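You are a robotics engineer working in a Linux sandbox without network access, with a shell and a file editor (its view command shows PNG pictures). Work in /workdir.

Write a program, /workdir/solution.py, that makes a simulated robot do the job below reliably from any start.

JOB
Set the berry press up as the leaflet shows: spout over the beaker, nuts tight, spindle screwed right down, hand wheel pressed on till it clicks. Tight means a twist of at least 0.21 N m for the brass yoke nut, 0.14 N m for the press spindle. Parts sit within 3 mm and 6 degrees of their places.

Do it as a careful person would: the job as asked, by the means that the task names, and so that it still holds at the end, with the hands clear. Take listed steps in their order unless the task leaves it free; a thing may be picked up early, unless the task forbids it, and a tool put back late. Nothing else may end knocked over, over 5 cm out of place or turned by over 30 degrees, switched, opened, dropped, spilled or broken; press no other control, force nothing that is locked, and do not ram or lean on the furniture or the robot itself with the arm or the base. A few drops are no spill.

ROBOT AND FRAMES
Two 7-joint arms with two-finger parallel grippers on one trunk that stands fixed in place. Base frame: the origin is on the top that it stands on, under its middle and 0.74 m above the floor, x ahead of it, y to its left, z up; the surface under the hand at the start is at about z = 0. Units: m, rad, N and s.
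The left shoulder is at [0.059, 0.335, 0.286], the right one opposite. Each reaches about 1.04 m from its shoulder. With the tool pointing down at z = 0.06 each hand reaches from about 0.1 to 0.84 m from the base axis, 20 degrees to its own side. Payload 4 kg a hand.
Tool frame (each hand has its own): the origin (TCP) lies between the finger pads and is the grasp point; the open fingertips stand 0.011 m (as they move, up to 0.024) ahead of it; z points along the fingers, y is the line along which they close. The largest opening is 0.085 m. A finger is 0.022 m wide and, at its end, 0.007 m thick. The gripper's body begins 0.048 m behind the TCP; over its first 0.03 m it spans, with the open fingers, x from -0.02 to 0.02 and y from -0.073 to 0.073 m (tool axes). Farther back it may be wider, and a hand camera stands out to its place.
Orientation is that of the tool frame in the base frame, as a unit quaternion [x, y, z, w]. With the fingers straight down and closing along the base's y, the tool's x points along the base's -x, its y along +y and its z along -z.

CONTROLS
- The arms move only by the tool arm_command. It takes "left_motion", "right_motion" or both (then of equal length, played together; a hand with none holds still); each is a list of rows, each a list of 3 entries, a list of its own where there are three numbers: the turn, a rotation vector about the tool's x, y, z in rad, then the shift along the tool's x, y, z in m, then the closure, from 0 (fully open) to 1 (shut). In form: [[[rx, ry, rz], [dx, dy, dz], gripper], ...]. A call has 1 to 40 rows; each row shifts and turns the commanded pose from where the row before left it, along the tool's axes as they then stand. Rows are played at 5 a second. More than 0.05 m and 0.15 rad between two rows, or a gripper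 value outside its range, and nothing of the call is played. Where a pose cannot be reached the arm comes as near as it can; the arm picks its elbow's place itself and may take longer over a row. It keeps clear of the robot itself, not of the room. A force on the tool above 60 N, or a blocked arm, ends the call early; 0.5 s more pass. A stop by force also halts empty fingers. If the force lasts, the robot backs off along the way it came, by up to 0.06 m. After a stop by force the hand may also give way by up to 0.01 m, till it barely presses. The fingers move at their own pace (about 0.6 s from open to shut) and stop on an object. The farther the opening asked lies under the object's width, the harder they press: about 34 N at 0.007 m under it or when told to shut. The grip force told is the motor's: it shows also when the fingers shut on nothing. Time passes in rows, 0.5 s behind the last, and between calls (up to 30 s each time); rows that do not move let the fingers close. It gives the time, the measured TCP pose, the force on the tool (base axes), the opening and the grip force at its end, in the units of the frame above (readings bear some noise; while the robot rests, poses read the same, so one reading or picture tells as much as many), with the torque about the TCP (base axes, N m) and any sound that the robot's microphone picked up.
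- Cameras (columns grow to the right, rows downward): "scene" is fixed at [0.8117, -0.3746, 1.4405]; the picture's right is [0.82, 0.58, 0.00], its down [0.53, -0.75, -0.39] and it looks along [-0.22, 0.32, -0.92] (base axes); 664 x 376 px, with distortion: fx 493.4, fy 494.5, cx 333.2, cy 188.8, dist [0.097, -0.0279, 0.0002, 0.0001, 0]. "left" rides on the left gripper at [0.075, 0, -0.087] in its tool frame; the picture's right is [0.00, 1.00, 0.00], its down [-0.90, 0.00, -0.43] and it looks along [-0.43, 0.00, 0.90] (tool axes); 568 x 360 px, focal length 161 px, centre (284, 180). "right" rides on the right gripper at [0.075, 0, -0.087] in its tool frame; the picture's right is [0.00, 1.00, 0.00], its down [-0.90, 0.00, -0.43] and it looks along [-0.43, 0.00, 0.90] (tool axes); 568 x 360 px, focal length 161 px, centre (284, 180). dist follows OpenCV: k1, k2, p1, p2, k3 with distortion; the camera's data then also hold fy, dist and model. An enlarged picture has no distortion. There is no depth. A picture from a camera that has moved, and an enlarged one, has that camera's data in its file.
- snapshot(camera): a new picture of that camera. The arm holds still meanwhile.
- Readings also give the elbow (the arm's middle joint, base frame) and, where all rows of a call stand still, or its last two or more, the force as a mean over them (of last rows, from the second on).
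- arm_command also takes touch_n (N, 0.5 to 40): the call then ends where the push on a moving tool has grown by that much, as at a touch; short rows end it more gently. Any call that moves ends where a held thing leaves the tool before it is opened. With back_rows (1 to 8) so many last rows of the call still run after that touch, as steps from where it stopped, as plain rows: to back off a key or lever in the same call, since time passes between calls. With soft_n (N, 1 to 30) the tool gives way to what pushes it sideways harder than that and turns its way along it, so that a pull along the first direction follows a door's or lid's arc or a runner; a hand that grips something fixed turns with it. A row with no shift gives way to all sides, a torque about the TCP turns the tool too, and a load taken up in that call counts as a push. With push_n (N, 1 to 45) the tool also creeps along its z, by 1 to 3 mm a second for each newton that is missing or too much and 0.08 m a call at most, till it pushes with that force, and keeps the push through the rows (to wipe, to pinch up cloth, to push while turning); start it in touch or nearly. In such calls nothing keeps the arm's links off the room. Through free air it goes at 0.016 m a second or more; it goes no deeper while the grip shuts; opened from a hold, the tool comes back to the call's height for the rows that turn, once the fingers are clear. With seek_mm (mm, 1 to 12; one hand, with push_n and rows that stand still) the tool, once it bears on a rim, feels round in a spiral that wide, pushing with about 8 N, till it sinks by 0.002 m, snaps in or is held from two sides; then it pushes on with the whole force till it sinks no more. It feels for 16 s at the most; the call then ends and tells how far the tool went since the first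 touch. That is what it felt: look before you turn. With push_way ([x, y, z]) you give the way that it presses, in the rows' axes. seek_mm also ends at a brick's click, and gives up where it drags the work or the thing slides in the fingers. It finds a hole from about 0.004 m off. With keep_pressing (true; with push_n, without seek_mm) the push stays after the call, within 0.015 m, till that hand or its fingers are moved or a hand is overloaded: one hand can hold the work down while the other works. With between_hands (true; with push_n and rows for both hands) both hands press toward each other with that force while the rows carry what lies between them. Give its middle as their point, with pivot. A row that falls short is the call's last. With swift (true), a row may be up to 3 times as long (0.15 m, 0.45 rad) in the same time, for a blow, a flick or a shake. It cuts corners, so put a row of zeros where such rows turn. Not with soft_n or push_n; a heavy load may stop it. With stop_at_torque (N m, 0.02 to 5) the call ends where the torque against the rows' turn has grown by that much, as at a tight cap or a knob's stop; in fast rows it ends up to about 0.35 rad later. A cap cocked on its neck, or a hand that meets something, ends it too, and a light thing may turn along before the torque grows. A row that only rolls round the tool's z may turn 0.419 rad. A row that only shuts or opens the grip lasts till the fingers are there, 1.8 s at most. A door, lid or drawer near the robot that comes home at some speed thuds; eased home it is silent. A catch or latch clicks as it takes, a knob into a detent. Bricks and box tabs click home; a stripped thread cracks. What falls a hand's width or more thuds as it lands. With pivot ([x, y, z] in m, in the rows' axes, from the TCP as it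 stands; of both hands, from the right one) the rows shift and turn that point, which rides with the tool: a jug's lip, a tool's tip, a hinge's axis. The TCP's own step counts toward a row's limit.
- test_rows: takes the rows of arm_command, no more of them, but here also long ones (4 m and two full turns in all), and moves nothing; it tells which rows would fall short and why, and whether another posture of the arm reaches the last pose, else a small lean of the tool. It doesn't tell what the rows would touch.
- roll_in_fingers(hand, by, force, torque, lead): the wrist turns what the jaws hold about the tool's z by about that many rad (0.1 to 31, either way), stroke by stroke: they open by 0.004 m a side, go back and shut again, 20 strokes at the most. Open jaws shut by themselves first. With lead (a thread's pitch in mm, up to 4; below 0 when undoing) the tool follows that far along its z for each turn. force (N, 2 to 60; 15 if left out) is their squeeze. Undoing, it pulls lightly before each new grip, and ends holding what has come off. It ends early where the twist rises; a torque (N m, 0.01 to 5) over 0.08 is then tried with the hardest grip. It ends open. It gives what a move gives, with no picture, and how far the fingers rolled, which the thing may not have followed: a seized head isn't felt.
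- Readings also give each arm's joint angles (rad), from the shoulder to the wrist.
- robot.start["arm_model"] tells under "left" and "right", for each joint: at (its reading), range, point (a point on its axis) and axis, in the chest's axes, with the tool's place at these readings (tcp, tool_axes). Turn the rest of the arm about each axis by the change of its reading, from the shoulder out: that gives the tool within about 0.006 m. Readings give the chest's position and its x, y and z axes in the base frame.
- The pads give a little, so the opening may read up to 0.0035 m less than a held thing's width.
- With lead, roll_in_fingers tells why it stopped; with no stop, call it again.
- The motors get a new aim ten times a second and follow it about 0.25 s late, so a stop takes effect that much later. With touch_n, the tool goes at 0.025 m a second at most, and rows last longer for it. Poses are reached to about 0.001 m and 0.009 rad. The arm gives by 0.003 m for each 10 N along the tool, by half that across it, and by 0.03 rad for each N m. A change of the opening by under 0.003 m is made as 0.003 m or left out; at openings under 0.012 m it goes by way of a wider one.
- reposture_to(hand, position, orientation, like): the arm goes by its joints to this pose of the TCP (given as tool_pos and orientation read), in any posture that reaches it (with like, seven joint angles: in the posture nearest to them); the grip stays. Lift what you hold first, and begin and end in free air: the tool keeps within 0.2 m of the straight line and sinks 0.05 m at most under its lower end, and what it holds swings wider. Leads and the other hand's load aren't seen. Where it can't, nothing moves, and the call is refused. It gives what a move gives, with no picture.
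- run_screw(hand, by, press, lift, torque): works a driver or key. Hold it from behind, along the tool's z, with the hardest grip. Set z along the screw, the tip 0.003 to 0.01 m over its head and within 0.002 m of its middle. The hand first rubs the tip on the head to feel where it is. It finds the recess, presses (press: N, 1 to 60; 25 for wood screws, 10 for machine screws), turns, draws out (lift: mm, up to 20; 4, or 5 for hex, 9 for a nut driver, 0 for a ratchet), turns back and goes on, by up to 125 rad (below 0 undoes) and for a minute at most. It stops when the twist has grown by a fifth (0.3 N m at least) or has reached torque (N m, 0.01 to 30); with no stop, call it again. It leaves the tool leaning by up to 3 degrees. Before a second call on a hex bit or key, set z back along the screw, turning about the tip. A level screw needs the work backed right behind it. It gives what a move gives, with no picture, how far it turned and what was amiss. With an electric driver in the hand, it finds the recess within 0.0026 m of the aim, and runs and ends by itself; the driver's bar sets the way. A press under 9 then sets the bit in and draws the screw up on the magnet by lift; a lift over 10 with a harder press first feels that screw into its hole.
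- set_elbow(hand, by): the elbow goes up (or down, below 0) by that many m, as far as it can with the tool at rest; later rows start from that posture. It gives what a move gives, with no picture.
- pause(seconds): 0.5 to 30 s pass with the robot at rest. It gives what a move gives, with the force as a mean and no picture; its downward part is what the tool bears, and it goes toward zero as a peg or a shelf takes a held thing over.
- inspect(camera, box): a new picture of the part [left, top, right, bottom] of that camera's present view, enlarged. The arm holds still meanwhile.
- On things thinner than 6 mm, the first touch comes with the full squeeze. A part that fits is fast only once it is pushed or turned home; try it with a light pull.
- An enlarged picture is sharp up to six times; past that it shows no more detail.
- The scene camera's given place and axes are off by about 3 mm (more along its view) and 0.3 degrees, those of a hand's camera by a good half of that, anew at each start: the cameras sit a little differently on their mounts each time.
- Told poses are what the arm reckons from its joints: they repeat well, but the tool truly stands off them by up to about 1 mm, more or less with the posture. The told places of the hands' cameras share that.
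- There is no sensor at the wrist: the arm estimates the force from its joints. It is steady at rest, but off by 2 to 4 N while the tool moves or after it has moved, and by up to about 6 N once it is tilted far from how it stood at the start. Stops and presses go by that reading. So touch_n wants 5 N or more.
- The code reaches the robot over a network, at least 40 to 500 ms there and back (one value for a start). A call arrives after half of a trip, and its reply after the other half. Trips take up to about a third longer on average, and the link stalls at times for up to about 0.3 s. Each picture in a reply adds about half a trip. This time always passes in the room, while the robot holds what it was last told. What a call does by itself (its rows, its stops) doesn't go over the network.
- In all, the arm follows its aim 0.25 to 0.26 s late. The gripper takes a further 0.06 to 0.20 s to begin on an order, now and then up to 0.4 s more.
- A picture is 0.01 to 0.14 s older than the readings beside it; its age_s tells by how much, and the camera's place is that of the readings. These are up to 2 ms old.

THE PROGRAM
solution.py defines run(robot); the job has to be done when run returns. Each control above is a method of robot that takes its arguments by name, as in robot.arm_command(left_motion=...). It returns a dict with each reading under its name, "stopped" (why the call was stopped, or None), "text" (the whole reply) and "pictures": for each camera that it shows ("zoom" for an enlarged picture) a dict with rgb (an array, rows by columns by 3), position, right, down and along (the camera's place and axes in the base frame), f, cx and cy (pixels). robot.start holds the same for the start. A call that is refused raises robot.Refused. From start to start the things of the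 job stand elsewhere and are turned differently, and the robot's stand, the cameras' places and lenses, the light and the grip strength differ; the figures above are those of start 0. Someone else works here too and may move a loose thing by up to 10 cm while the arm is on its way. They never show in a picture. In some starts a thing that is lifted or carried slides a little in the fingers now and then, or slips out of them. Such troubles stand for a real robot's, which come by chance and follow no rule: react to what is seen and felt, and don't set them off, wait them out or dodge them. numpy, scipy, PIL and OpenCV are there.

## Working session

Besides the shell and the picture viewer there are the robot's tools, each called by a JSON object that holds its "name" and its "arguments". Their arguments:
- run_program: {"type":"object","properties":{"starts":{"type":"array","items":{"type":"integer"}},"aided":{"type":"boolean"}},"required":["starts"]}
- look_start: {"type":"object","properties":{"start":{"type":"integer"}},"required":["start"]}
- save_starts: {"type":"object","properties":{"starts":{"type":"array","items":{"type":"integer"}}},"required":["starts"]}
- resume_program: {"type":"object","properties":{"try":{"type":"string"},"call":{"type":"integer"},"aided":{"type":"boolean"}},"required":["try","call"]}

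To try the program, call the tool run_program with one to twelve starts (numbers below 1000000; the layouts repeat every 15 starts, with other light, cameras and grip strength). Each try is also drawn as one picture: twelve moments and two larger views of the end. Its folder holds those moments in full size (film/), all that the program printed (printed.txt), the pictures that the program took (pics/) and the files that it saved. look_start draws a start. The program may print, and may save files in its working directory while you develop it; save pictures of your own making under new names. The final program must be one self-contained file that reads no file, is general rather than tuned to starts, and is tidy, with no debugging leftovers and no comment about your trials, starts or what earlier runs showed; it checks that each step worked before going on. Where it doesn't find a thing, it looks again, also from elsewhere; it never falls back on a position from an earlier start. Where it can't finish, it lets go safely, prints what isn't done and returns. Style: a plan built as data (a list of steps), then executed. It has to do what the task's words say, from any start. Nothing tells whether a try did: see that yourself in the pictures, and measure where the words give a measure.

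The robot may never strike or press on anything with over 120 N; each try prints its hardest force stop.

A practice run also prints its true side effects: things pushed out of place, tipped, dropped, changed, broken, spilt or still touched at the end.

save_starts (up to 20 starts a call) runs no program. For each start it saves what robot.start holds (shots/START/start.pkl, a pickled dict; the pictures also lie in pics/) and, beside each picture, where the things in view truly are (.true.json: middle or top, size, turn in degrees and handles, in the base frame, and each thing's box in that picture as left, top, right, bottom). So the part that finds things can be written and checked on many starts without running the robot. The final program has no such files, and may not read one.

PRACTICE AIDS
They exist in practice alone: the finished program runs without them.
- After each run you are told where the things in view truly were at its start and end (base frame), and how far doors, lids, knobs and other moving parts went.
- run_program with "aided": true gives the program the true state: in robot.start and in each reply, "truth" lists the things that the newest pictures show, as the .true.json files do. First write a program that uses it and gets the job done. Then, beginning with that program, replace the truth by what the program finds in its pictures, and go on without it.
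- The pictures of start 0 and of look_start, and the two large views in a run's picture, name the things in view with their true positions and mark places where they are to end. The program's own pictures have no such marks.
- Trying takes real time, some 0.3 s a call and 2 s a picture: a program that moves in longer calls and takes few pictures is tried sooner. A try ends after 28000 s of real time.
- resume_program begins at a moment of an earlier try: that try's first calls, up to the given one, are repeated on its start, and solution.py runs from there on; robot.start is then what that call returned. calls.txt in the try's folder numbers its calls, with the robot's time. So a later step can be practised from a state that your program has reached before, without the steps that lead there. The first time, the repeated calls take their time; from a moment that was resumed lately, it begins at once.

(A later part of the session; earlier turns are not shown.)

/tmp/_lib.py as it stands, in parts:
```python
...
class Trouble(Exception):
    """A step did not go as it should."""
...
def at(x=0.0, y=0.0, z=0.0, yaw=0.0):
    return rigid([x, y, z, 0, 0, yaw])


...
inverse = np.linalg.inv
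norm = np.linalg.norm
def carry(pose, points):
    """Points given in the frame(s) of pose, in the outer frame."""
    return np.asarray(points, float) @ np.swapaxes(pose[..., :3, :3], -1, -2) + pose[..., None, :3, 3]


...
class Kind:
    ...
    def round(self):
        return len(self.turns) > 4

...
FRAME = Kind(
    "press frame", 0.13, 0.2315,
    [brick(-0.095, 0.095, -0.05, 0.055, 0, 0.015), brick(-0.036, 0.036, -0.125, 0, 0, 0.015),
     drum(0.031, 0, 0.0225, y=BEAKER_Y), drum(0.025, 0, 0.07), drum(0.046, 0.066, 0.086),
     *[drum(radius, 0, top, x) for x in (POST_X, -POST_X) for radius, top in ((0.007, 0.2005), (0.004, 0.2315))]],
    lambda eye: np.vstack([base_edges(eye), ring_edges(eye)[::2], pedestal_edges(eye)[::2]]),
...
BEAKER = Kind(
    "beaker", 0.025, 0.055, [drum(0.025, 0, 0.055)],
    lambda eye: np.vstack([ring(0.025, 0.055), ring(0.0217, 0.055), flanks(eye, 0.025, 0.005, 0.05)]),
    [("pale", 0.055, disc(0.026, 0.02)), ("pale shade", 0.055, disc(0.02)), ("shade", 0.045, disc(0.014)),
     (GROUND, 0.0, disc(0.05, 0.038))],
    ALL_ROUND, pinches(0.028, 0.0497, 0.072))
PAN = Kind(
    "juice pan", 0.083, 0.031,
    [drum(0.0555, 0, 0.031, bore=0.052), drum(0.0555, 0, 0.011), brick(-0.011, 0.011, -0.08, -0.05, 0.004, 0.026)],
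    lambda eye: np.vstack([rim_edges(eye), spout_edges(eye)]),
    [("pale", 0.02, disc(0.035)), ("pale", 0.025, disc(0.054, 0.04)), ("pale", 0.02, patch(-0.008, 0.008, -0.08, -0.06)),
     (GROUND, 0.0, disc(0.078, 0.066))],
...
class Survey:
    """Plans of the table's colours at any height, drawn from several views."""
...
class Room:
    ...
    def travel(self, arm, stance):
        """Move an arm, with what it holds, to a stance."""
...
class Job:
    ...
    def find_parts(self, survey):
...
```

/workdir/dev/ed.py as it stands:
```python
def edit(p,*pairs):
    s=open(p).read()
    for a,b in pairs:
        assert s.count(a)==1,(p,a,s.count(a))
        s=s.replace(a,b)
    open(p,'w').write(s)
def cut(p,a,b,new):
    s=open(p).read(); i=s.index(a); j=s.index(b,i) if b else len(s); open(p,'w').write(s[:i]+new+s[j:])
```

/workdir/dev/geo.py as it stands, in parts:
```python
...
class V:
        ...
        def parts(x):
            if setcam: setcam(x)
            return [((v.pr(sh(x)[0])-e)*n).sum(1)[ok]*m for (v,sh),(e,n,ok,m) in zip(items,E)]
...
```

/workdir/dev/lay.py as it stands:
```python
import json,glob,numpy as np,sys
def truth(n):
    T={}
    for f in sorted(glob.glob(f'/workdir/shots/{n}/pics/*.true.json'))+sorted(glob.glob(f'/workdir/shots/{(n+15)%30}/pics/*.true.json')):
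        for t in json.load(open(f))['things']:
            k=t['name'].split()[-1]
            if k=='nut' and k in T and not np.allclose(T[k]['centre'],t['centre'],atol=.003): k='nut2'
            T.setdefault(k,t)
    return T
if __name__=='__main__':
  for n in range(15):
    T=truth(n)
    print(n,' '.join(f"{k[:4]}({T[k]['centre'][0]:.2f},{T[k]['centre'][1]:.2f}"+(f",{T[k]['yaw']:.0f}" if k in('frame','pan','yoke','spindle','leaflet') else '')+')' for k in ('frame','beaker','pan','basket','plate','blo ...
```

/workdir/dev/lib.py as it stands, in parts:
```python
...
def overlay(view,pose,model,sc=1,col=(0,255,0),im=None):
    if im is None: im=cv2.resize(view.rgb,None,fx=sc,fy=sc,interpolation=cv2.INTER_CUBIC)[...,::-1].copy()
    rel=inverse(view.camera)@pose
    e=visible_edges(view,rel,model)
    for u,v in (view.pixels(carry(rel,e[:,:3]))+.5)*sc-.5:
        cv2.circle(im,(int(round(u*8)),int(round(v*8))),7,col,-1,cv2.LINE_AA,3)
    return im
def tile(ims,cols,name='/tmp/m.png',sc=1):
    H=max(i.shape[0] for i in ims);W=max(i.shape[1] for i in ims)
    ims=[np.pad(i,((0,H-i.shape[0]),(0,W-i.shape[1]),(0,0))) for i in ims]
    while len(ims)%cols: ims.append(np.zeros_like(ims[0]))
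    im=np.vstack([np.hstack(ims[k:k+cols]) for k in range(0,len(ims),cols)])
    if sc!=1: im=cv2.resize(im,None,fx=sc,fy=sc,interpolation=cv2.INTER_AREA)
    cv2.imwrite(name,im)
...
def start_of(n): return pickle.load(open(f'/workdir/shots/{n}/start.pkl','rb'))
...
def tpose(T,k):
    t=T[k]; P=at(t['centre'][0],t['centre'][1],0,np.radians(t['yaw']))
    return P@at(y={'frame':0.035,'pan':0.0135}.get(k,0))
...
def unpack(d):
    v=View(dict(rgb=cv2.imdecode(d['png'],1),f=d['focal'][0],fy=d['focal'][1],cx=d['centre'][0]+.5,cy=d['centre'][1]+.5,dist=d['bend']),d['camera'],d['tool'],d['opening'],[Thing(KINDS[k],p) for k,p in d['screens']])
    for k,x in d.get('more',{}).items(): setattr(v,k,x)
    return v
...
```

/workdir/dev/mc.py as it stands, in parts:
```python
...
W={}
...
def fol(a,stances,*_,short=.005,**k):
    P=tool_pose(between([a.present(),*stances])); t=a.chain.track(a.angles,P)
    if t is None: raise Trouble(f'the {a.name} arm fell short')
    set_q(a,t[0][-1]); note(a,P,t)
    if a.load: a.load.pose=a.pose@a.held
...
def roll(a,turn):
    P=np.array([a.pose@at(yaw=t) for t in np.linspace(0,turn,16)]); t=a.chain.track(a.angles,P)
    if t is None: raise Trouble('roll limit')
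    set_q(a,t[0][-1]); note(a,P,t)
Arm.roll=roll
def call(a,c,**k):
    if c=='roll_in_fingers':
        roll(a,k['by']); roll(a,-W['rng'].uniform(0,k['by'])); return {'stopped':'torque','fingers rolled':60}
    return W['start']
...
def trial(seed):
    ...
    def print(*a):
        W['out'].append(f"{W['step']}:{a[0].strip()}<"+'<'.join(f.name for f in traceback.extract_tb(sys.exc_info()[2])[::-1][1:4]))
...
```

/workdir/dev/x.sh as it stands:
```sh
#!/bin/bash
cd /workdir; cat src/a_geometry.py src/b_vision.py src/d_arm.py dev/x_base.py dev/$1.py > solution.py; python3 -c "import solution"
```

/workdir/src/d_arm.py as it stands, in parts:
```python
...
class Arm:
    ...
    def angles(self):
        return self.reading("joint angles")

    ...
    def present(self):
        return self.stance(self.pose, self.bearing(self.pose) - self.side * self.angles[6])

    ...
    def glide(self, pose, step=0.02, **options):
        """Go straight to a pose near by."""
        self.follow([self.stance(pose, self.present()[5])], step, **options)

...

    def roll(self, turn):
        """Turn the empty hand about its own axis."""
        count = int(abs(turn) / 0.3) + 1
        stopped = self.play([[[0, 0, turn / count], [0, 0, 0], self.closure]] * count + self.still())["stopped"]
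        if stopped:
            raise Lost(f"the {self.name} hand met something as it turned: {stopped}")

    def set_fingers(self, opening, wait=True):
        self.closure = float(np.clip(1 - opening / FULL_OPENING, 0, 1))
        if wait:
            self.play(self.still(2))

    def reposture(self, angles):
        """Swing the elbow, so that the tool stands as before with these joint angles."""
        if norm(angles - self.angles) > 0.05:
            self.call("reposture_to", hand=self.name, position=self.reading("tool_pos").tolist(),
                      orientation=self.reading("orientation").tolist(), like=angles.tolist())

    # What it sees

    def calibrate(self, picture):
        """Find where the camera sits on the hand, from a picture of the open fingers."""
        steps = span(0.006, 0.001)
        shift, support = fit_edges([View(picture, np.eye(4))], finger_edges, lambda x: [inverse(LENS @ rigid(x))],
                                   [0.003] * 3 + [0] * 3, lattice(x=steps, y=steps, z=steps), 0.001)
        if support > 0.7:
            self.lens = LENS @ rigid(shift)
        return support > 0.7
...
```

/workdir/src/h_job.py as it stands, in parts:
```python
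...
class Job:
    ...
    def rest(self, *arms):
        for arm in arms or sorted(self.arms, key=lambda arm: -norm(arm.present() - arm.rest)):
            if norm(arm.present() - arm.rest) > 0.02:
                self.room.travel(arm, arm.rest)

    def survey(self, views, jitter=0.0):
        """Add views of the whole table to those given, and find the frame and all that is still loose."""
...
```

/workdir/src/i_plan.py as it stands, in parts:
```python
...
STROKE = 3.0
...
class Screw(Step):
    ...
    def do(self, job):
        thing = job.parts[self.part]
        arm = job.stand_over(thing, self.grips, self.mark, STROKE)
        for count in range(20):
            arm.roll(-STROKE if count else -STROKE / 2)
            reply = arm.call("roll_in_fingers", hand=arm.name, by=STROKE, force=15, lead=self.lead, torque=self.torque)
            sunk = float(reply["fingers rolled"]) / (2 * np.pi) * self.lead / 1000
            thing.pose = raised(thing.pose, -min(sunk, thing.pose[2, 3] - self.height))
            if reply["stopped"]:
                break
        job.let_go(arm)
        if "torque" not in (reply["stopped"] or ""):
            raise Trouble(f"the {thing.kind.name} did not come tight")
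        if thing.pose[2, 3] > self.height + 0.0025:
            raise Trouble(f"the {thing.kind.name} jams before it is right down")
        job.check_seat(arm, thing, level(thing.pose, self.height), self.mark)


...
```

{"name": "resume_program", "arguments": {"try": "029_start73", "call": 226, "aided": true}}

```text
start 73: the program ran to its end; ended at 570 s after 41 calls; force stops 0; side effects: none; picture: runs/030_start73/film.png
truly, at the start (base frame, m): berry press frame middle [0.492, 0.064, 0.116], turned 98.0 degrees; juice beaker middle [0.427, -0.214, 0.028], turned 61.0 degrees; juice pan middle [0.183, -0.104, 0.016], turned 172.0 degrees; currant basket middle [0.707, 0.0, 0.038], turned 178.0 degrees; press plate middle [0.672, -0.213, 0.014], turned 161.0 degrees; pressure block middle [0.842, 0.13, 0.015], turned 121.0 degrees; press yoke middle [0.184, 0.237, 0.011], turned -96.0 degrees; brass yoke nut middle [0.354, -0.012, 0.009], turned 176.0 degrees; brass yoke nut middle [0.354, 0.096, 0.009], turned 158.0 degrees; press spindle middle [0.731, 0.095, 0.015], turned -50.0 degrees; black hand wheel middle [0.846, -0.01, 0.014], turned 171.0 degrees; press leaflet middle [0.486, 0.316, 0.133], turned 0.0 degrees
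truly, at the end (base frame, m): berry press frame middle [0.492, 0.064, 0.116], turned 98.0 degrees; juice beaker middle [0.544, 0.071, 0.042], turned 73.0 degrees; juice pan middle [0.471, 0.061, 0.094], turned 97.0 degrees; currant basket middle [0.457, 0.06, 0.127], turned 79.0 degrees; press plate middle [0.458, 0.06, 0.153], turned -176.0 degrees; pressure block middle [0.457, 0.06, 0.166], turned 114.0 degrees; press yoke middle [0.456, 0.06, 0.211], turned -83.0 degrees; brass yoke nut middle [0.446, 0.137, 0.224], turned -124.0 degrees; brass yoke nut middle [0.354, 0.096, 0.009], turned 158.0 degrees; press spindle middle [0.731, 0.095, 0.015], turned -50.0 degrees; black hand wheel middle [0.846, -0.01, 0.014], turned 171.0 degrees; press leaflet middle [0.486, 0.316, 0.133], turned 0.0 degrees
```

```bash
cd /workdir && cut -c1-300 runs/030_start73/log.txt; cat /tmp/r1.txt | cut -c1-300
```

```text
[226  383.7] STEP 7 tighten the first nut (real 0)
[229  385.7]   fit1 stand_over nut s=0.62 moved [0.1 0.2 0.4] 0.0deg err [ 0.6 -0.3  0.4] tilt 0.0/0
[236  395.1]   said roll_in_fingers l fingers rolled: 3.002 | strokes: 2 F [2.3, 1.1, 0.7] z 0.2513 elb [0.191, 0.2761, 0.682] q7 1.419 [0.4462, 0.1369] 0.0448 [0.06, 0.5, -0.13]
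[238  407.2]   said roll_in_fingers l fingers rolled: 3.002 | strokes: 2 F [1.5, 0.0, -1.4] z 0.2504 elb [0.183, 0.261, 0.6819] q7 1.48 [0.4459, 0.1362] 0.0444 [0.23, 0.36, -0.1]
[240  419.7]   said roll_in_fingers l fingers rolled: 3.002 | strokes: 2 F [1.0, -0.4, -0.9] z 0.2501 elb [0.185, 0.2611, 0.6821] q7 1.484 [0.4469, 0.138] 0.0444 [0.11, 0.33, -0.13]
[242  432.2]   said roll_in_fingers l fingers rolled: 3.002 | strokes: 2 F [1.5, 0.5, -0.6] z 0.2503 elb [0.1839, 0.2611, 0.6821] q7 1.47 [0.4451, 0.1344] 0.0448 [0.22, 0.45, -0.12]
[244  444.6]   said roll_in_fingers l fingers rolled: 3.002 | strokes: 2 F [2.2, -0.7, -1.2] z 0.2496 elb [0.185, 0.2611, 0.682] q7 1.484 [0.4466, 0.1388] 0.0448 [0.17, 0.44, -0.16]
[246  457.0]   said roll_in_fingers l fingers rolled: 3.002 | strokes: 2 F [2.3, -0.3, -0.1] z 0.2496 elb [0.184, 0.262, 0.6821] q7 1.459 [0.4451, 0.1342] 0.0444 [0.12, 0.53, -0.11]
[248  469.5]   said roll_in_fingers l fingers rolled: 3.002 | strokes: 2 F [2.5, -0.9, -1.0] z 0.249 elb [0.1839, 0.2609, 0.6821] q7 1.473 [0.4468, 0.1395] 0.0444 [0.23, 0.63, -0.02]
[250  481.9]   said roll_in_fingers l fingers rolled: 3.002 | strokes: 2 F [2.4, -1.1, -1.9] z 0.2489 elb [0.185, 0.2621, 0.682] q7 1.457 [0.4448, 0.1337] 0.0448 [0.31, 0.58, -0.26]
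[252  494.4]   said roll_in_fingers l fingers rolled: 3.002 | strokes: 2 F [1.5, 0.1, -0.9] z 0.2492 elb [0.184, 0.2611, 0.682] q7 1.489 [0.4471, 0.1401] 0.0448 [0.25, 0.53, -0.11]
[254  507.0]   said roll_in_fingers l fingers rolled: 3.002 | strokes: 2 F [1.6, -0.3, -1.5] z 0.2484 elb [0.1839, 0.263, 0.6819] q7 1.461 [0.4451, 0.1335] 0.0444 [0.2, 0.43, -0.16]
[256  519.4]   said roll_in_fingers l fingers rolled: 3.002 | strokes: 2 F [0.5, -0.7, -2.1] z 0.2488 elb [0.1829, 0.2628, 0.6831] q7 1.473 [0.4468, 0.14] 0.0444 [0.24, 0.22, -0.11]
[258  531.9]   said roll_in_fingers l fingers rolled: 3.002 | strokes: 2 F [1.0, -0.4, -1.3] z 0.2481 elb [0.183, 0.264, 0.6829] q7 1.457 [0.4449, 0.1336] 0.0448 [0.14, 0.31, -0.12]
[260  544.3]   said roll_in_fingers l fingers rolled: 1.99 | strokes: 3 | stopped: the twist at the wrist rose to the torque asked for F [2.1, 0.6, -1.6] z 0.248 elb [0.1479, 0.1641, 0.662] q7 -0.01 [0.4458, 0.1369] 0.0444 [0.08, 0.44, -0.13]
[263  564.0]   fit2 check_seat nut s=0.66 moved [-0.3  0.1  0.4] 0.0deg err [ 0.3 -0.2  0.9] tilt 0.0/0
[263  564.0] PRINT done: tighten the first nut
[264  567.4]   tuck left [0.1387 0.1801 0.6709] -> [0.1731 0.273  0.6868] off 0.01 tool 6.3 in 3.4s
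[266  569.6] END (real 507)
[266  569.6] FINAL bea 0.6/-1 pan 0.3/1/-1d bas 0.9/1 pla 1.1/0 blo 0.9/0 yok 1.6/0 nut 0.8/-1 nut 100.9/-216 spi 276.0/-216 t91 whe 394.8/-262
30 0 16s
31 1 32s
32 2 7s near10:0.007/0.050@glide
33 3 27s 5:no hand can bring the yoke to its place<do<carry_out 5:FAILED 8 attempts failed<trial
34 4 6s
35 5 19s
36 6 15s
37 7 49s
38 8 22s
39 9 12s
40 10 36s
41 11 65s
42 12 6s near5:0.012/0.050@glide near10:0.007/0.050@glide
43 13 23s near5:0.010/0.050@withdraw near5:0.007/0.050@glide near5:0.007/0.050@withdraw
44 14 6s 7:roll limit<do<carry_out 7:FAILED 8 attempts failed<trial
45 0 19s
46 1 32s
47 2 19s nears:0.050/0.002@travel near10:0.007/0.050@glide
48 3 23s
49 4 6s
50 5 38s
51 6 27s
52 7 18s
53 8 98s 11:the left arm has no free route<hover<stand_over<do
54 9 18s
55 10 35s
56 11 41s 6:no hand can bring the nut to its place<do<carry_out 6:FAILED 8 attempts failed<trial
57 12 7s near10:0.007/0.050@glide
58 13 16s
59 14 14s 7:roll limit<do<carry_out 7:FAILED 8 attempts failed<trial
60 0 18s
61 1 24s
62 2 12s near10:0.007/0.050@glide
63 3 7s
64 4 7s
65 5 23s 5:no hand can bring the yoke to its place<do<carry_out 5:FAILED 8 attempts failed<trial
66 6 29s
67 7 21s 10:the left arm fell short<withdraw<take<do
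68 8 8s
69 9 18s
```

```bash
cd /workdir && cat > /tmp/e.py <<'E'
exec(open('/workdir/dev/ed.py').read())
cut('src/d_arm.py','    def roll(self, turn):','    def set_fingers(self','')
edit('src/i_plan.py',('''        for count in range(20):
            arm.roll(-STROKE if count else -STROKE / 2)
''','''        wound_back = inverse(thing.pose) @ arm.pose @ at(yaw=-STROKE / 2)
        for _ in range(20):
            arm.glide(thing.pose @ wound_back, slack=0.0006)
'''))
edit('dev/mc.py',("Arm.roll=roll\n",""),("roll(a,-W['rng'].uniform(0,k['by'])); return {'stopped':'torque','fingers rolled':60}","W['k']=W.get('k',0)+1; return {'stopped':'torque' if W['k']%2==0 else None,'fingers rolled':30}"),
("    if t is None: raise Trouble('roll limit')","    if t is None: raise Trouble(f'roll limit {a.name} {a.angles} {a.present()}')"),
("    if t is None: raise Trouble(f'the {a.name} arm fell short')","    if t is None: raise Trouble(f'the {a.name} arm fell short {a.angles.round(2)} {a.present().round(2)} {stances[-1].round(2)}')"))
E
python3 /tmp/e.py; python3 dev/mc.py 44 67 53 | cut -c1-700
```

```text
44 14 6s 7:the right arm fell short [-2.22 -0.45 -2.77  1.49 -0.17  1.24 -0.52] [ 0.41 -0.02  0.25  0.   -0.    0.  ] [ 0.41 -0.02  0.25 -0.   -0.    1.5 ]<glide<do<carry_out 7:the right arm fell short [-2.29 -0.44 -2.87  1.49 -0.12  1.23  0.22] [ 0.41 -0.02  0.25  0.   -0.    0.79] [ 0.41 -0.02  0.25 -0.   -0.    2.29]<glide<do<carry_out 7:the right arm fell short [-2.27 -0.44 -2.84  1.49 -0.14  1.23  1.02] [ 0.41 -0.02  0.25 -0.   -0.    1.57] [ 0.41 -0.02  0.25 -0.    0.    3.07]<glide<do<carry_out 7:the right arm fell short [-2.26 -0.44 -2.83  1.49 -0.14  1.23 -1.33] [ 0.41 -0.02  0.25  0.    0.   -0.79] [ 0.41 -0.02  0.25  0.   -0.    0.71]<glide<do<carry_out 7:the right arm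 fell short 
67 7 16s
53 8 17s
```

```bash
cd /workdir && cat > /tmp/t.py <<'E'
exec(open('/workdir/dev/mc.py').read())
_sq=set_q
def set_q(a,q):
    if a.name=='right': Q.append((W['step'],sys._getframe(1).f_code.co_name,sys._getframe(3).f_code.co_name,np.round(q,2)))
    _sq(a,q)
Q=[]; trial(44)
for q in Q[:45]: print(*q)
print(W['j'].arms[1].chain.limits.T)
E
python3 /tmp/t.py | cut -c1-150
```

```text
44 14 6s 7:the right arm fell short [-2.22 -0.45 -2.77  1.49 -0.17  1.24 -0.52] [ 0.41 -0.02  0.25  0.   -0.    0.  ] [ 0.41 -0.02  0.25 -0.   -0.    
s _rep rest [-1.79 -0.34 -1.59  1.73 -0.35  1.41 -2.88]
s fol rest [-2.23 -0.09 -2.17  1.57 -0.07  1.52  0.15]
s fol survey [-1.82 -0.28 -2.56  1.51 -0.07  1.65  0.31]
s fol survey [-2.33 -0.5  -2.36  1.23 -0.34  1.54  0.26]
s fol survey [-2.61 -0.76 -2.44  0.85 -0.55  1.4   0.33]
s fol rest [-2.25 -0.09 -2.19  1.57 -0.07  1.52  0.15]
1 fol hover [-2.72 -1.01 -2.87  1.11 -0.91  0.57  1.03]
1 fol take [-2.71 -1.14 -2.85  0.95 -0.91  0.58  0.97]
1 fol take [-2.71 -1.24 -2.83  0.82 -0.89  0.6   0.91]
1 fol take [-2.69 -1.13 -2.76  0.78 -0.83  0.75  0.79]
1 fol lay_down [-1.9  -1.1  -2.34  1.05 -0.73  0.59 -0.01]
1 fol lay_down [-1.91 -1.19 -2.41  1.08 -0.78  0.45  0.03]
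1 fol sink [-1.92 -1.21 -2.42  1.08 -0.79  0.43  0.03]
1 fol let_go [-1.86 -1.1  -2.41  1.22 -0.78  0.42  0.06]
1 _rep rest [-2.05 -1.01 -2.84  1.23  0.11  0.32 -0.58]
1 fol rest [-2.71 -0.05 -2.7   1.58 -0.02  1.52  0.1 ]
2 _rep hover [-2.34 -0.08 -2.29  1.57 -0.06  1.52  0.14]
2 fol hover [-1.9  -0.66 -2.81  1.39 -0.22  1.13  0.22]
2 fol take [-1.91 -0.73 -2.83  1.46 -0.25  0.99  0.24]
2 fol take [-1.91 -0.78 -2.84  1.49 -0.27  0.91  0.26]
2 fol take [-1.9  -0.66 -2.81  1.39 -0.22  1.13  0.22]
2 fol peek [-2.2  -0.46 -2.56  1.28 -0.25  1.48 -0.12]
2 fol lower [-2.21 -0.69 -2.61  1.28 -0.35  1.26 -0.13]
2 fol lower [-2.21 -0.7  -2.61  1.3  -0.35  1.24 -0.13]
2 fol sink [-2.21 -0.72 -2.62  1.34 -0.37  1.18 -0.12]
2 fol let_go [-2.21 -0.67 -2.6   1.25 -0.34  1.31 -0.14]
3 fol rest [-2.39 -0.07 -2.35  1.57 -0.05  1.52  0.13]
5 fol hover [-2.59 -0.93 -2.51  1.13 -0.53  1.23 -0.08]
5 fol take [-2.6  -1.   -2.53  1.18 -0.57  1.12 -0.06]
5 fol take [-2.6  -1.05 -2.55  1.2  -0.59  1.06 -0.04]
5 fol take [-2.59 -0.93 -2.51  1.13 -0.53  1.23 -0.08]
5 fol peek [-2.19 -0.45 -2.41  1.27 -0.29  1.53 -0.26]
5 fol lower [-2.2  -0.63 -2.46  1.2  -0.38  1.44 -0.3 ]
5 fol lower [-2.2  -0.63 -2.46  1.22 -0.39  1.42 -0.3 ]
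5 fol sink [-2.2  -0.66 -2.47  1.3  -0.4   1.32 -0.28]
5 fol let_go [-2.21 -0.62 -2.46  1.19 -0.38  1.46 -0.31]
6 fol rest [-2.33 -0.08 -2.28  1.57 -0.06  1.52  0.14]
6 fol hover [-2.53 -1.02 -2.53  0.91 -0.53  1.34  0.2 ]
6 fol take [-2.52 -1.08 -2.55  0.97 -0.55  1.23  0.22]
6 fol take [-2.52 -1.12 -2.56  0.99 -0.57  1.17  0.24]
6 fol take [-2.53 -1.02 -2.53  0.91 -0.53  1.34  0.2 ]
6 fol peek [-1.87 -0.33 -2.36  1.66 -0.24  1.25 -0.19]
6 fol lower [-2.   -0.49 -2.4   1.44 -0.33  1.34 -0.12]
6 fol lower [-2.   -0.5  -2.4   1.45 -0.34  1.32 -0.11]
6 fol sink [-2.01 -0.51 -2.41  1.48 -0.35  1.29 -0.1 ]
[[-3.0543 -2.1991 -3.0543  0.0349 -3.0543 -2.042  -3.0543]
 [ 3.0543  2.1991  3.0543  2.5307  3.0543  2.042   3.0543]]
```

```bash
cd /workdir && cat > /tmp/t.py <<'E'
exec(open('/workdir/dev/lib.py').read())
for n in sorted(map(int,os.listdir('shots'))):
    s=start_of(n)
    for h in ('left','right'):
        q=np.array(s[h+'_joint angles'])
        if abs(q[2])>1.25 or q[1]<0.1 or abs(q[4])>1: print(n,h,q.round(2),s[h+'_elbow'])
E
python3 /tmp/t.py; grep -h " q \[" runs/02[589]_*/log.txt | sed 's/.* q \[//' | sort -u | awk '{ if ($3>1.5||$3<-1.5) print }' | head
```

```text
1 right [-0.69  0.65 -1.39  1.61  0.64  1.43  2.38] [0.2453, -0.4968, 0.625]
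4 right [-0.74  0.64 -1.47  1.56  0.63  1.52  2.4 ] [0.2341, -0.5031, 0.6279]
7 right [-0.53  0.37 -1.26  1.46  0.35  1.56  2.42] [0.1801, -0.4118, 0.681]
12 right [ 1.87 -0.56  1.1   1.8   0.49  1.62  2.33] [0.1317, -0.538, 0.645]
14 right [-1.92 -0.78 -1.15  1.74 -0.71  1.74 -2.37] [0.155, -0.044, 0.5799]
27 right [ 2.12 -0.53  1.3   1.72  0.51  1.58  2.29] [0.1771, -0.5011, 0.652]
67 right [-0.7   0.6  -1.34  1.62  0.6   1.39  2.44] [0.2321, -0.488, 0.6361]
72 right [ 0.66  0.44  1.3   1.55 -0.43  1.48 -2.48] [0.2129, -0.2239, 0.664]
76 right [-0.68  0.33 -1.32  1.57  0.32  1.48  2.49] [0.1561, -0.4202, 0.6859]
84 right [ 2.23 -0.49  1.39  1.59  0.48  1.64  2.31] [0.1859, -0.4739, 0.6612]
85 right [-0.61  0.61 -1.38  1.42  0.59  1.59  2.41] [0.2459, -0.4721, 0.6349]
87 right [-0.92  0.67 -1.61  1.65  0.66  1.53  2.41] [0.205, -0.5401, 0.6212]
94 right [-0.64  0.58 -1.27  1.57  0.56  1.41  2.46] [0.2341, -0.471, 0.642]
99 right [-0.65  0.57 -1.31  1.53  0.55  1.46  2.47] [0.23, -0.4721, 0.644]
```

```bash
cd /workdir && cat > /tmp/e.py <<'E'
exec(open('/workdir/dev/ed.py').read())
edit('src/d_arm.py',('''    # What it sees
''','''    def unwind(self):
        """Turn the shoulder back where it stands turned over, if the upper arm is about upright."""
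        mirrored = self.angles * [1, -1, 1, 1, 1, 1, 1] - np.pi * np.sign(self.angles) * [1, 0, 1, 0, 0, 0, 0]
        if norm(mirrored) < norm(self.angles) - 0.4 and abs(self.angles[1]) < 0.2:
            self.reposture(mirrored)

    # What it sees
'''))
edit('src/h_job.py',('''                self.room.travel(arm, arm.rest)
''','''                self.room.travel(arm, arm.rest)
                arm.unwind()
'''))
E
python3 /tmp/e.py; cat dev/sv3.py; cat src/b_vision.py | sed -n 1,120p
```

```text
exec(open('/workdir/dev/lib.py').read())
import time
def err(kind,pose,T):
    c=carry(pose,[[0,{FRAME:-.035,PAN:-.0135}.get(kind,0),kind.height/2]])[0]
    ts=[t for t in T if t['name'].split()[-1]==kind.name.split()[-1]]
    if not ts: return -1
    return min(norm(t['centre'][:2]-c[:2]) for t in ts)*1000
for p in sorted(glob.glob(f'/workdir/runs/{sys.argv[1]}/fit001.pkl')):
    f=pickle.load(open(p,'rb'))
    if f['tag']!='survey':
        for q in sorted(glob.glob(p.replace('fit001','fit*'))):
            f=pickle.load(open(q,'rb'))
            if f['tag']=='survey': break
    n=int(p.split('_start')[1].split('/')[0])
    T=list(truth_of(n%15).values())
    views=[unpack(d) for d in f['views']]
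    j=Job.__new__(Job); j.room=Room([]); j.parts={name: Thing(kind, at(x=9.0)) for name, kind in PARTS.items()}
    j.parts['spindle'].beneath=j.parts['holder']
    t0=time.time()
    s=Survey(views[:2]+views[-1:])
    j.leaflet=Thing(LEAFLET,next(s.candidates(LEAFLET,j.room.things,1))[0]); s.leave_out([j.leaflet])
    fr,_=next(s.candidates(FRAME,j.room.things,1))
    j.fixtures=j.room.things+[j.leaflet,Thing(WALL,s.find_wall(j.leaflet.pose))]
    t1=time.time()
    j.find_parts(Survey(views))
    print(n,'t %.1f %.1f'%(t1-t0,time.time()-t1),'fr0 %.0f'%err(FRAME,fr,T),' '.join('%s %.1f'%(k[:3],err(t.kind,t.pose,T)) for k,t in j.parts.items()),len(j.free_ground),flush=True)
# ---------------------------------------------------------------------------------------------
# Pictures, and fitting a part's edges to them
# ---------------------------------------------------------------------------------------------

def ring(radius, z, x=0.0, y=0.0, count=48, arc=(0, 360)):
    """Edge points (place and direction) on a level circle."""
    a = np.radians(arc[0] + (arc[1] - arc[0]) * (np.arange(count) + 0.5) / count)
    return np.c_[x + radius * np.cos(a), y + radius * np.sin(a), z + 0 * a, -np.sin(a), np.cos(a), 0 * a]


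def stroke(start, end, count=12):
    """Edge points on a straight line."""
    way = np.subtract(end, start)
    return np.c_[np.linspace(start, end, count), np.tile(way / norm(way), (count, 1))]


def border(x0, x1, y0, y1, z, step=0.005):
    """Edge points on a level rectangle."""
    corners = np.array([[x0, y0, z], [x1, y0, z], [x1, y1, z], [x0, y1, z], [x0, y0, z]])
    return np.vstack([stroke(a, b, int(norm(b - a) / step) + 3)[1:-1] for a, b in zip(corners, corners[1:])])


def facing(eye, radius, z, count=12):
    """Edge points on that arc of a level circle about z which faces eye."""
    middle = np.degrees(np.arctan2(eye[1], eye[0]))
    half = 0.85 * np.degrees(np.arccos(min(1.0, radius / np.hypot(eye[0], eye[1]))))
    return ring(radius, z, count=count if half > 35 else 0, arc=(middle - half, middle + half))


def flanks(eye, radius, z0, z1, count=10, x=0.0):
    """Edge points on the outline of a cylinder along z, as it looks from eye."""
    off = np.arccos(min(1.0, radius / np.hypot(eye[0] - x, eye[1])))
    sides = np.arctan2(eye[1], eye[0] - x) + np.array([-off, off])
    return np.vstack([stroke([x + radius * np.cos(a), radius * np.sin(a), z0],
                             [x + radius * np.cos(a), radius * np.sin(a), z1], count if off > 0.6 else 0)
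                      for a in sides])


def along(grain, ways):
    """How well a picture's grain runs along some unit directions (-1 to 1)."""
    return grain[..., 0] * (ways[..., 0] ** 2 - ways[..., 1] ** 2) + grain[..., 1] * 2 * ways[..., 0] * ways[..., 1]


class View:
    """A picture, with the pose of its camera (x right, y down, z ahead)."""

    def __init__(self, picture, camera=None, tool=None, opening=0.0, screens=()):
        self.rgb = np.asarray(picture["rgb"])
        self.focal = np.array([picture["f"], picture.get("fy", picture["f"])])
        self.centre = np.array([picture["cx"], picture["cy"]]) - 0.5
        self.bend = picture.get("dist", (0.0, 0.0))[:2]
        self.size = np.array(self.rgb.shape[1::-1])
        if camera is None:
            camera = frame_from(*[picture[k] for k in ("right", "down", "along", "position")])
        self.camera, self.tool, self.opening = camera, tool, opening
        self.screen(screens)

    @cached_property
    def tones(self):
        return np.sqrt(self.rgb.astype(np.float32))

    @cached_property
    def blueness(self):
        logs = np.log(cv2.GaussianBlur(self.rgb.astype(np.float32), (0, 0), 1.0) + 12)
        return logs[..., 2] - logs[..., 0]

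    @cached_property
    def grain(self):
        """At each pixel, the direction of the edge there, as the cosine and sine of twice its angle."""
        smooth = cv2.GaussianBlur(self.tones, (0, 0), 1.0)
        gx, gy = (cv2.Sobel(smooth, cv2.CV_32F, *order, scale=1 / 8) for order in ((1, 0), (0, 1)))
        power = (gx ** 2 + gy ** 2).sum(2) + 0.12 ** 2
        return np.dstack([(gy ** 2 - gx ** 2).sum(2), -2 * (gx * gy).sum(2)]) / power[..., None]

    def pixels(self, points):
        """Pixels of points given in the camera's frame."""
        plane = points[..., :2] / np.maximum(points[..., 2:], 1e-3)
        if self.bend[0]:
            r2 = np.minimum((plane ** 2).sum(-1, keepdims=True), 1.5)
            plane = plane * (1 + self.bend[0] * r2 + self.bend[1] * r2 ** 2)
        return self.centre + self.focal * plane

    @cached_property
    def rays(self):
        """Unit rays (camera's frame) through the middles of squares of 4 x 4 pixels."""
        spots = np.dstack(np.meshgrid(*[np.arange(1.5, size, 4) for size in self.size]))
        plane = (spots - self.centre) / self.focal
        plane /= 1 + self.bend[0] * (plane ** 2).sum(2, keepdims=True)
        rays = np.dstack([plane, np.ones(plane.shape[:2])])
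        return rays / norm(rays, axis=2, keepdims=True)

    def screen(self, things):
        """Take note of things that stand in the way of the view."""
        rays = self.rays @ self.camera[:3, :3].T
        eye = self.camera[:3, 3]
        depths = [thing.depths(eye, rays) for thing in things if thing.distance(eye) > 0.01]
        self.depths = np.min(depths, axis=0) if depths else None

    def unscreened(self, points):
        """Which points (camera's frame) are in the picture and not behind a thing."""
        spots = self.pixels(points)
        seen = ((spots > 2) & (spots < self.size - 3)).all(-1)
        if self.depths is not None:
            columns, rows = np.moveaxis(np.clip(spots, 0, self.size - 1).astype(int) // 4, -1, 0)
            seen &= self.depths[rows, columns] > norm(points, axis=-1) - 0.006
        return seen

    def shows(self, points):
        """Which points (camera's frame) are in the picture and neither behind a thing nor behind the hand."""
        seen = self.unscreened(points)
        if self.tool is not None:
            mount = inverse(self.tool) @ self.camera
            eye, rays = mount[:3, 3], points @ mount[:3, :3].T + 1e-9
            for low, high in hand_boxes(self.opening):
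                first, last = (low - eye) / rays, (high - eye) / rays
                enter, leave = np.minimum(first, last).max(-1), np.maximum(first, last).min(-1)
                seen &= (enter > leave) | (enter > 1) | (leave < 0)
        return seen

    def sample(self, image, spots):
```

```bash
cd /workdir && cat > dev/sv4.py <<'E'
# sv4.py GLOB : every logged first survey anew; per part the error and the margin of the right candidate over the best wrong one
exec(open('/workdir/dev/lib.py').read())
def err(kind,pose,T):
    c=carry(pose,[[0,{FRAME:-.035,PAN:-.0135}.get(kind,0),kind.height/2]])[0]
    ts=[t for t in T if t['name'].split()[-1]==kind.name.split()[-1]]
    return min(norm(t['centre'][:2]-c[:2]) for t in ts)*1000 if ts else -1
def surveys(pat,first=True):
    for r in sorted(glob.glob(f'/workdir/runs/{pat}')):
        for q in sorted(glob.glob(r+'/fit*')):
            f=pickle.load(open(q,'rb'))
            if f['tag']=='survey' and 'fixtures' in f:
                f['id']=r.split('/')[-1]; f['views']=[unpack(d) for d in f['views']]; yield f
                if first: break
def redo(f):
    n=int(f['id'].split('start')[1]); T=list(truth_of(n%15).values())
    class R: start=start_of(n%15)
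    j=Job(R); j.leaflet.pose,j.wall.pose=f['fixtures'][-2:]; out=[]
    def find(s,thing,others):
        found=[]; b=Survey.bear_out; c=Survey.candidates; rec=[]
        def bo(s,t): r=b(s,t); rec[-1]+=r; return r
        def ca(s,*a):
            for p,sc in c(s,*a): rec.append((sc,)); yield p,sc
        Survey.bear_out,Survey.candidates=bo,ca; pose=_find(s,thing,others); Survey.bear_out,Survey.candidates=b,c
        sc=[(r[0]**2*(r[2]+.15),err(thing.kind,r[1],T),r) for r in rec]
        good=max([x for x in sc if x[1]<20],key=lambda x:x[0],default=(0,0,None)); bad=max([x for x in sc if x[1]>=20],key=lambda x:x[0],default=(1e-9,0,None))
        m=good[0]/bad[0]
        if m<2.5 and good[1]>=0: out.append(f"{thing.kind.name.split()[-1]} x{m:.2f} good {good[2] and (round(float(good[2][0]),2),round(float(good[2][2]),2))} bad {bad[2][0]:.2f} {bad[2][2]:.2f} at {bad[2][1][:2,3].round(2)};")
        return pose
    Survey.find=find; s=Survey(f['views']); j.find_parts(s); Survey.find=_find
    print(f['id'],*out,flush=True); return j,s
_find=Survey.find
if sys.argv[0].endswith('sv4.py'):
    for pat in sys.argv[1:]:
        for f in surveys(pat): redo(f)
E
cat > /tmp/t.py <<'E'
exec(open('/workdir/dev/sv4.py').read())
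f=next(surveys('029_start81')); j,s=redo(f)
P=tpose(truth_of(6),'beaker')
tile([overlay(v,j.parts['beaker'].pose,BEAKER.edges,col=(0,0,255),im=overlay(v,P,BEAKER.edges)) for v in f['views']],3,sc=.8)
E
python3 /tmp/t.py
```

```text
029_start81 pan x1.35 good (0.85, 0.75) bad 0.77 0.67 at [ 0.22 -0.12]; beaker x0.00 good None bad 0.68 0.20 at [0.11 0.38]; spindle x2.44 good (0.85, 0.59) bad 0.71 0.28 at [0.06 0.28];
```

View /tmp/m.png

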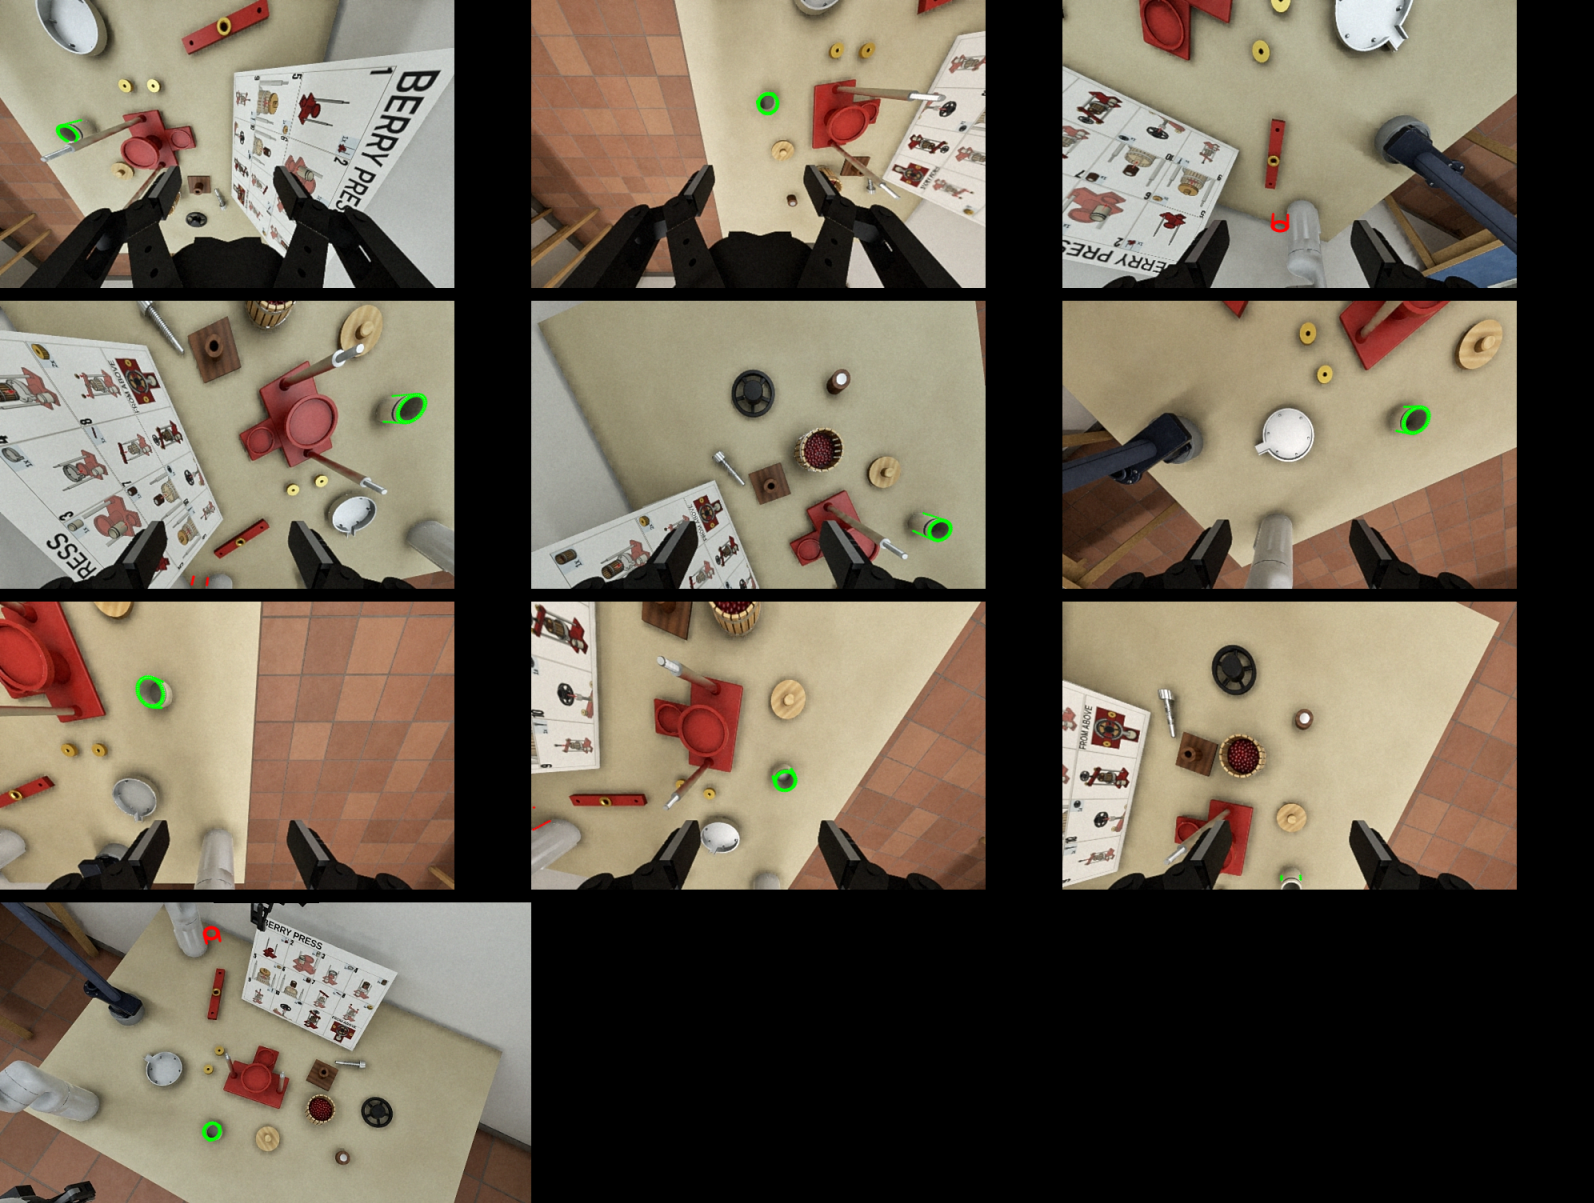

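```bash
cd /workdir && export OMP_NUM_THREADS=1; (python3 dev/sv4.py '025*' '028_start7[0-5]' > /tmp/r1.txt 2>&1 & python3 dev/sv4.py '028_start7[6-9]' '028_start8*' '029*' > /tmp/r2.txt 2>&1; wait); cat /tmp/r1.txt /tmp/r2.txt | cut -c5-400
```

```text
start58 pan x1.31 good (0.82, 0.72) bad 0.76 0.64 at [ 0.19 -0.12]; spindle x2.29 good (0.72, 0.71) bad 0.67 0.28 at [0.05 0.28];
start59 pan x1.19 good (0.76, 0.73) bad 0.71 0.69 at [ 0.88 -0.  ]; spindle x2.32 good (0.62, 0.91) bad 0.64 0.28 at [ 0.61 -0.21];
start60 pan x1.20 good (0.81, 0.75) bad 0.78 0.66 at [0.22 0.03]; spindle x1.98 good (0.83, 0.62) bad 0.70 0.39 at [0.1  0.33];
start61 pan x1.31 good (0.84, 0.71) bad 0.74 0.69 at [ 0.19 -0.13]; spindle x2.30 good (0.73, 0.69) bad 0.66 0.29 at [0.05 0.28];
start62 pan x1.15 good (0.77, 0.74) bad 0.73 0.71 at [ 0.86 -0.09];
start63 pan x1.17 good (0.79, 0.73) bad 0.74 0.71 at [0.94 0.  ];
start65 pan x1.20 good (0.8, 0.72) bad 0.76 0.65 at [0.22 0.02]; spindle x2.42 good (0.82, 0.59) bad 0.68 0.29 at [0.06 0.28];
start66 pan x1.39 good (0.84, 0.74) bad 0.78 0.61 at [ 0.23 -0.12]; spindle x2.13 good (0.77, 0.59) bad 0.68 0.30 at [0.08 0.28];
start67 pan x1.41 good (0.83, 0.75) bad 0.76 0.62 at [ 0.14 -0.06]; beaker x2.38 good (0.7, 0.82) bad 0.70 0.26 at [0.11 0.38]; spindle x2.32 good (0.76, 0.71) bad 0.71 0.28 at [0.06 0.29];
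start68 pan x1.31 good (0.82, 0.72) bad 0.73 0.68 at [0.89 0.06]; spindle x2.48 good (0.8, 0.63) bad 0.70 0.26 at [ 0.05 -0.28];
start69 wheel x1.75 good (0.57, 0.57) bad 0.55 0.29 at [ 0.6  -0.37]; pan x1.30 good (0.87, 0.75) bad 0.78 0.71 at [0.28 0.29]; beaker x1.93 good (0.62, 0.78) bad 0.60 0.36 at [0.72 0.15];
start70 pan x1.44 good (0.86, 0.73) bad 0.76 0.64 at [ 0.21 -0.02];
start71 pan x1.42 good (0.87, 0.73) bad 0.75 0.69 at [0.87 0.01]; beaker x2.09 good (0.68, 0.71) bad 0.64 0.32 at [ 0.11 -0.38]; spindle x2.35 good (0.79, 0.58) bad 0.70 0.24 at [ 0.05 -0.28];
start72 pan x1.46 good (0.82, 0.77) bad 0.74 0.63 at [0.12 0.13];
start73 pan x1.36 good (0.84, 0.75) bad 0.76 0.66 at [ 0.19 -0.12];
start75 pan x1.04 good (0.76, 0.73) bad 0.76 0.70 at [0.22 0.03]; spindle x2.12 good (0.81, 0.66) bad 0.65 0.45 at [0.09 0.33];
start76 pan x1.37 good (0.86, 0.75) bad 0.75 0.70 at [ 0.19 -0.13]; spindle x2.16 good (0.78, 0.67) bad 0.71 0.31 at [0.05 0.28];
start77 pan x1.15 good (0.76, 0.7) bad 0.73 0.66 at [ 0.86 -0.09];
start78 pan x1.17 good (0.79, 0.71) bad 0.74 0.70 at [0.94 0.  ];
start79 pan x1.36 good (0.86, 0.7) bad 0.76 0.66 at [0.37 0.27];
start80 pan x1.18 good (0.82, 0.75) bad 0.78 0.70 at [0.22 0.02];
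start82 pan x1.30 good (0.83, 0.7) bad 0.75 0.66 at [ 0.14 -0.06]; beaker x2.16 good (0.67, 0.79) bad 0.68 0.27 at [0.11 0.38]; spindle x2.10 good (0.76, 0.69) bad 0.71 0.29 at [0.06 0.28];
start73 pan x1.35 good (0.84, 0.73) bad 0.76 0.65 at [ 0.19 -0.12];
start74 pan x1.27 good (0.81, 0.7) bad 0.74 0.66 at [ 0.88 -0.  ];
start81 pan x1.35 good (0.85, 0.75) bad 0.77 0.67 at [ 0.22 -0.12]; beaker x0.00 good None bad 0.68 0.20 at [0.11 0.38]; spindle x2.44 good (0.85, 0.59) bad 0.71 0.28 at [0.06 0.28];
start88 pan x1.37 good (0.83, 0.73) bad 0.74 0.66 at [ 0.18 -0.12]; spindle x1.89 good (0.69, 0.7) bad 0.64 0.37 at [0.37 0.21];
start89 pan x1.38 good (0.86, 0.73) bad 0.75 0.68 at [ 0.88 -0.  ]; spindle x2.25 good (0.71, 0.74) bad 0.69 0.26 at [ 0.06 -0.28];
start90 pan x1.25 good (0.78, 0.79) bad 0.76 0.65 at [0.22 0.03]; spindle x2.24 good (0.82, 0.64) bad 0.65 0.41 at [0.1  0.33];
start91 pan x1.33 good (0.84, 0.74) bad 0.75 0.69 at [ 0.19 -0.13]; spindle x1.97 good (0.73, 0.63) bad 0.68 0.31 at [0.06 0.28];
start92 pan x1.24 good (0.77, 0.69) bad 0.72 0.63 at [ 0.86 -0.09];
start93 pan x1.33 good (0.82, 0.71) bad 0.74 0.65 at [0.94 0.01];
start95 pan x1.17 good (0.77, 0.74) bad 0.74 0.66 at [0.22 0.02]; spindle x2.42 good (0.78, 0.6) bad 0.67 0.28 at [0.05 0.29];
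start96 pan x1.31 good (0.85, 0.75) bad 0.76 0.69 at [ 0.22 -0.12]; spindle x2.14 good (0.78, 0.57) bad 0.69 0.28 at [0.05 0.28];
start97 pan x1.38 good (0.83, 0.69) bad 0.74 0.63 at [ 0.14 -0.05]; spindle x2.19 good (0.7, 0.71) bad 0.67 0.28 at [0.06 0.28];
```

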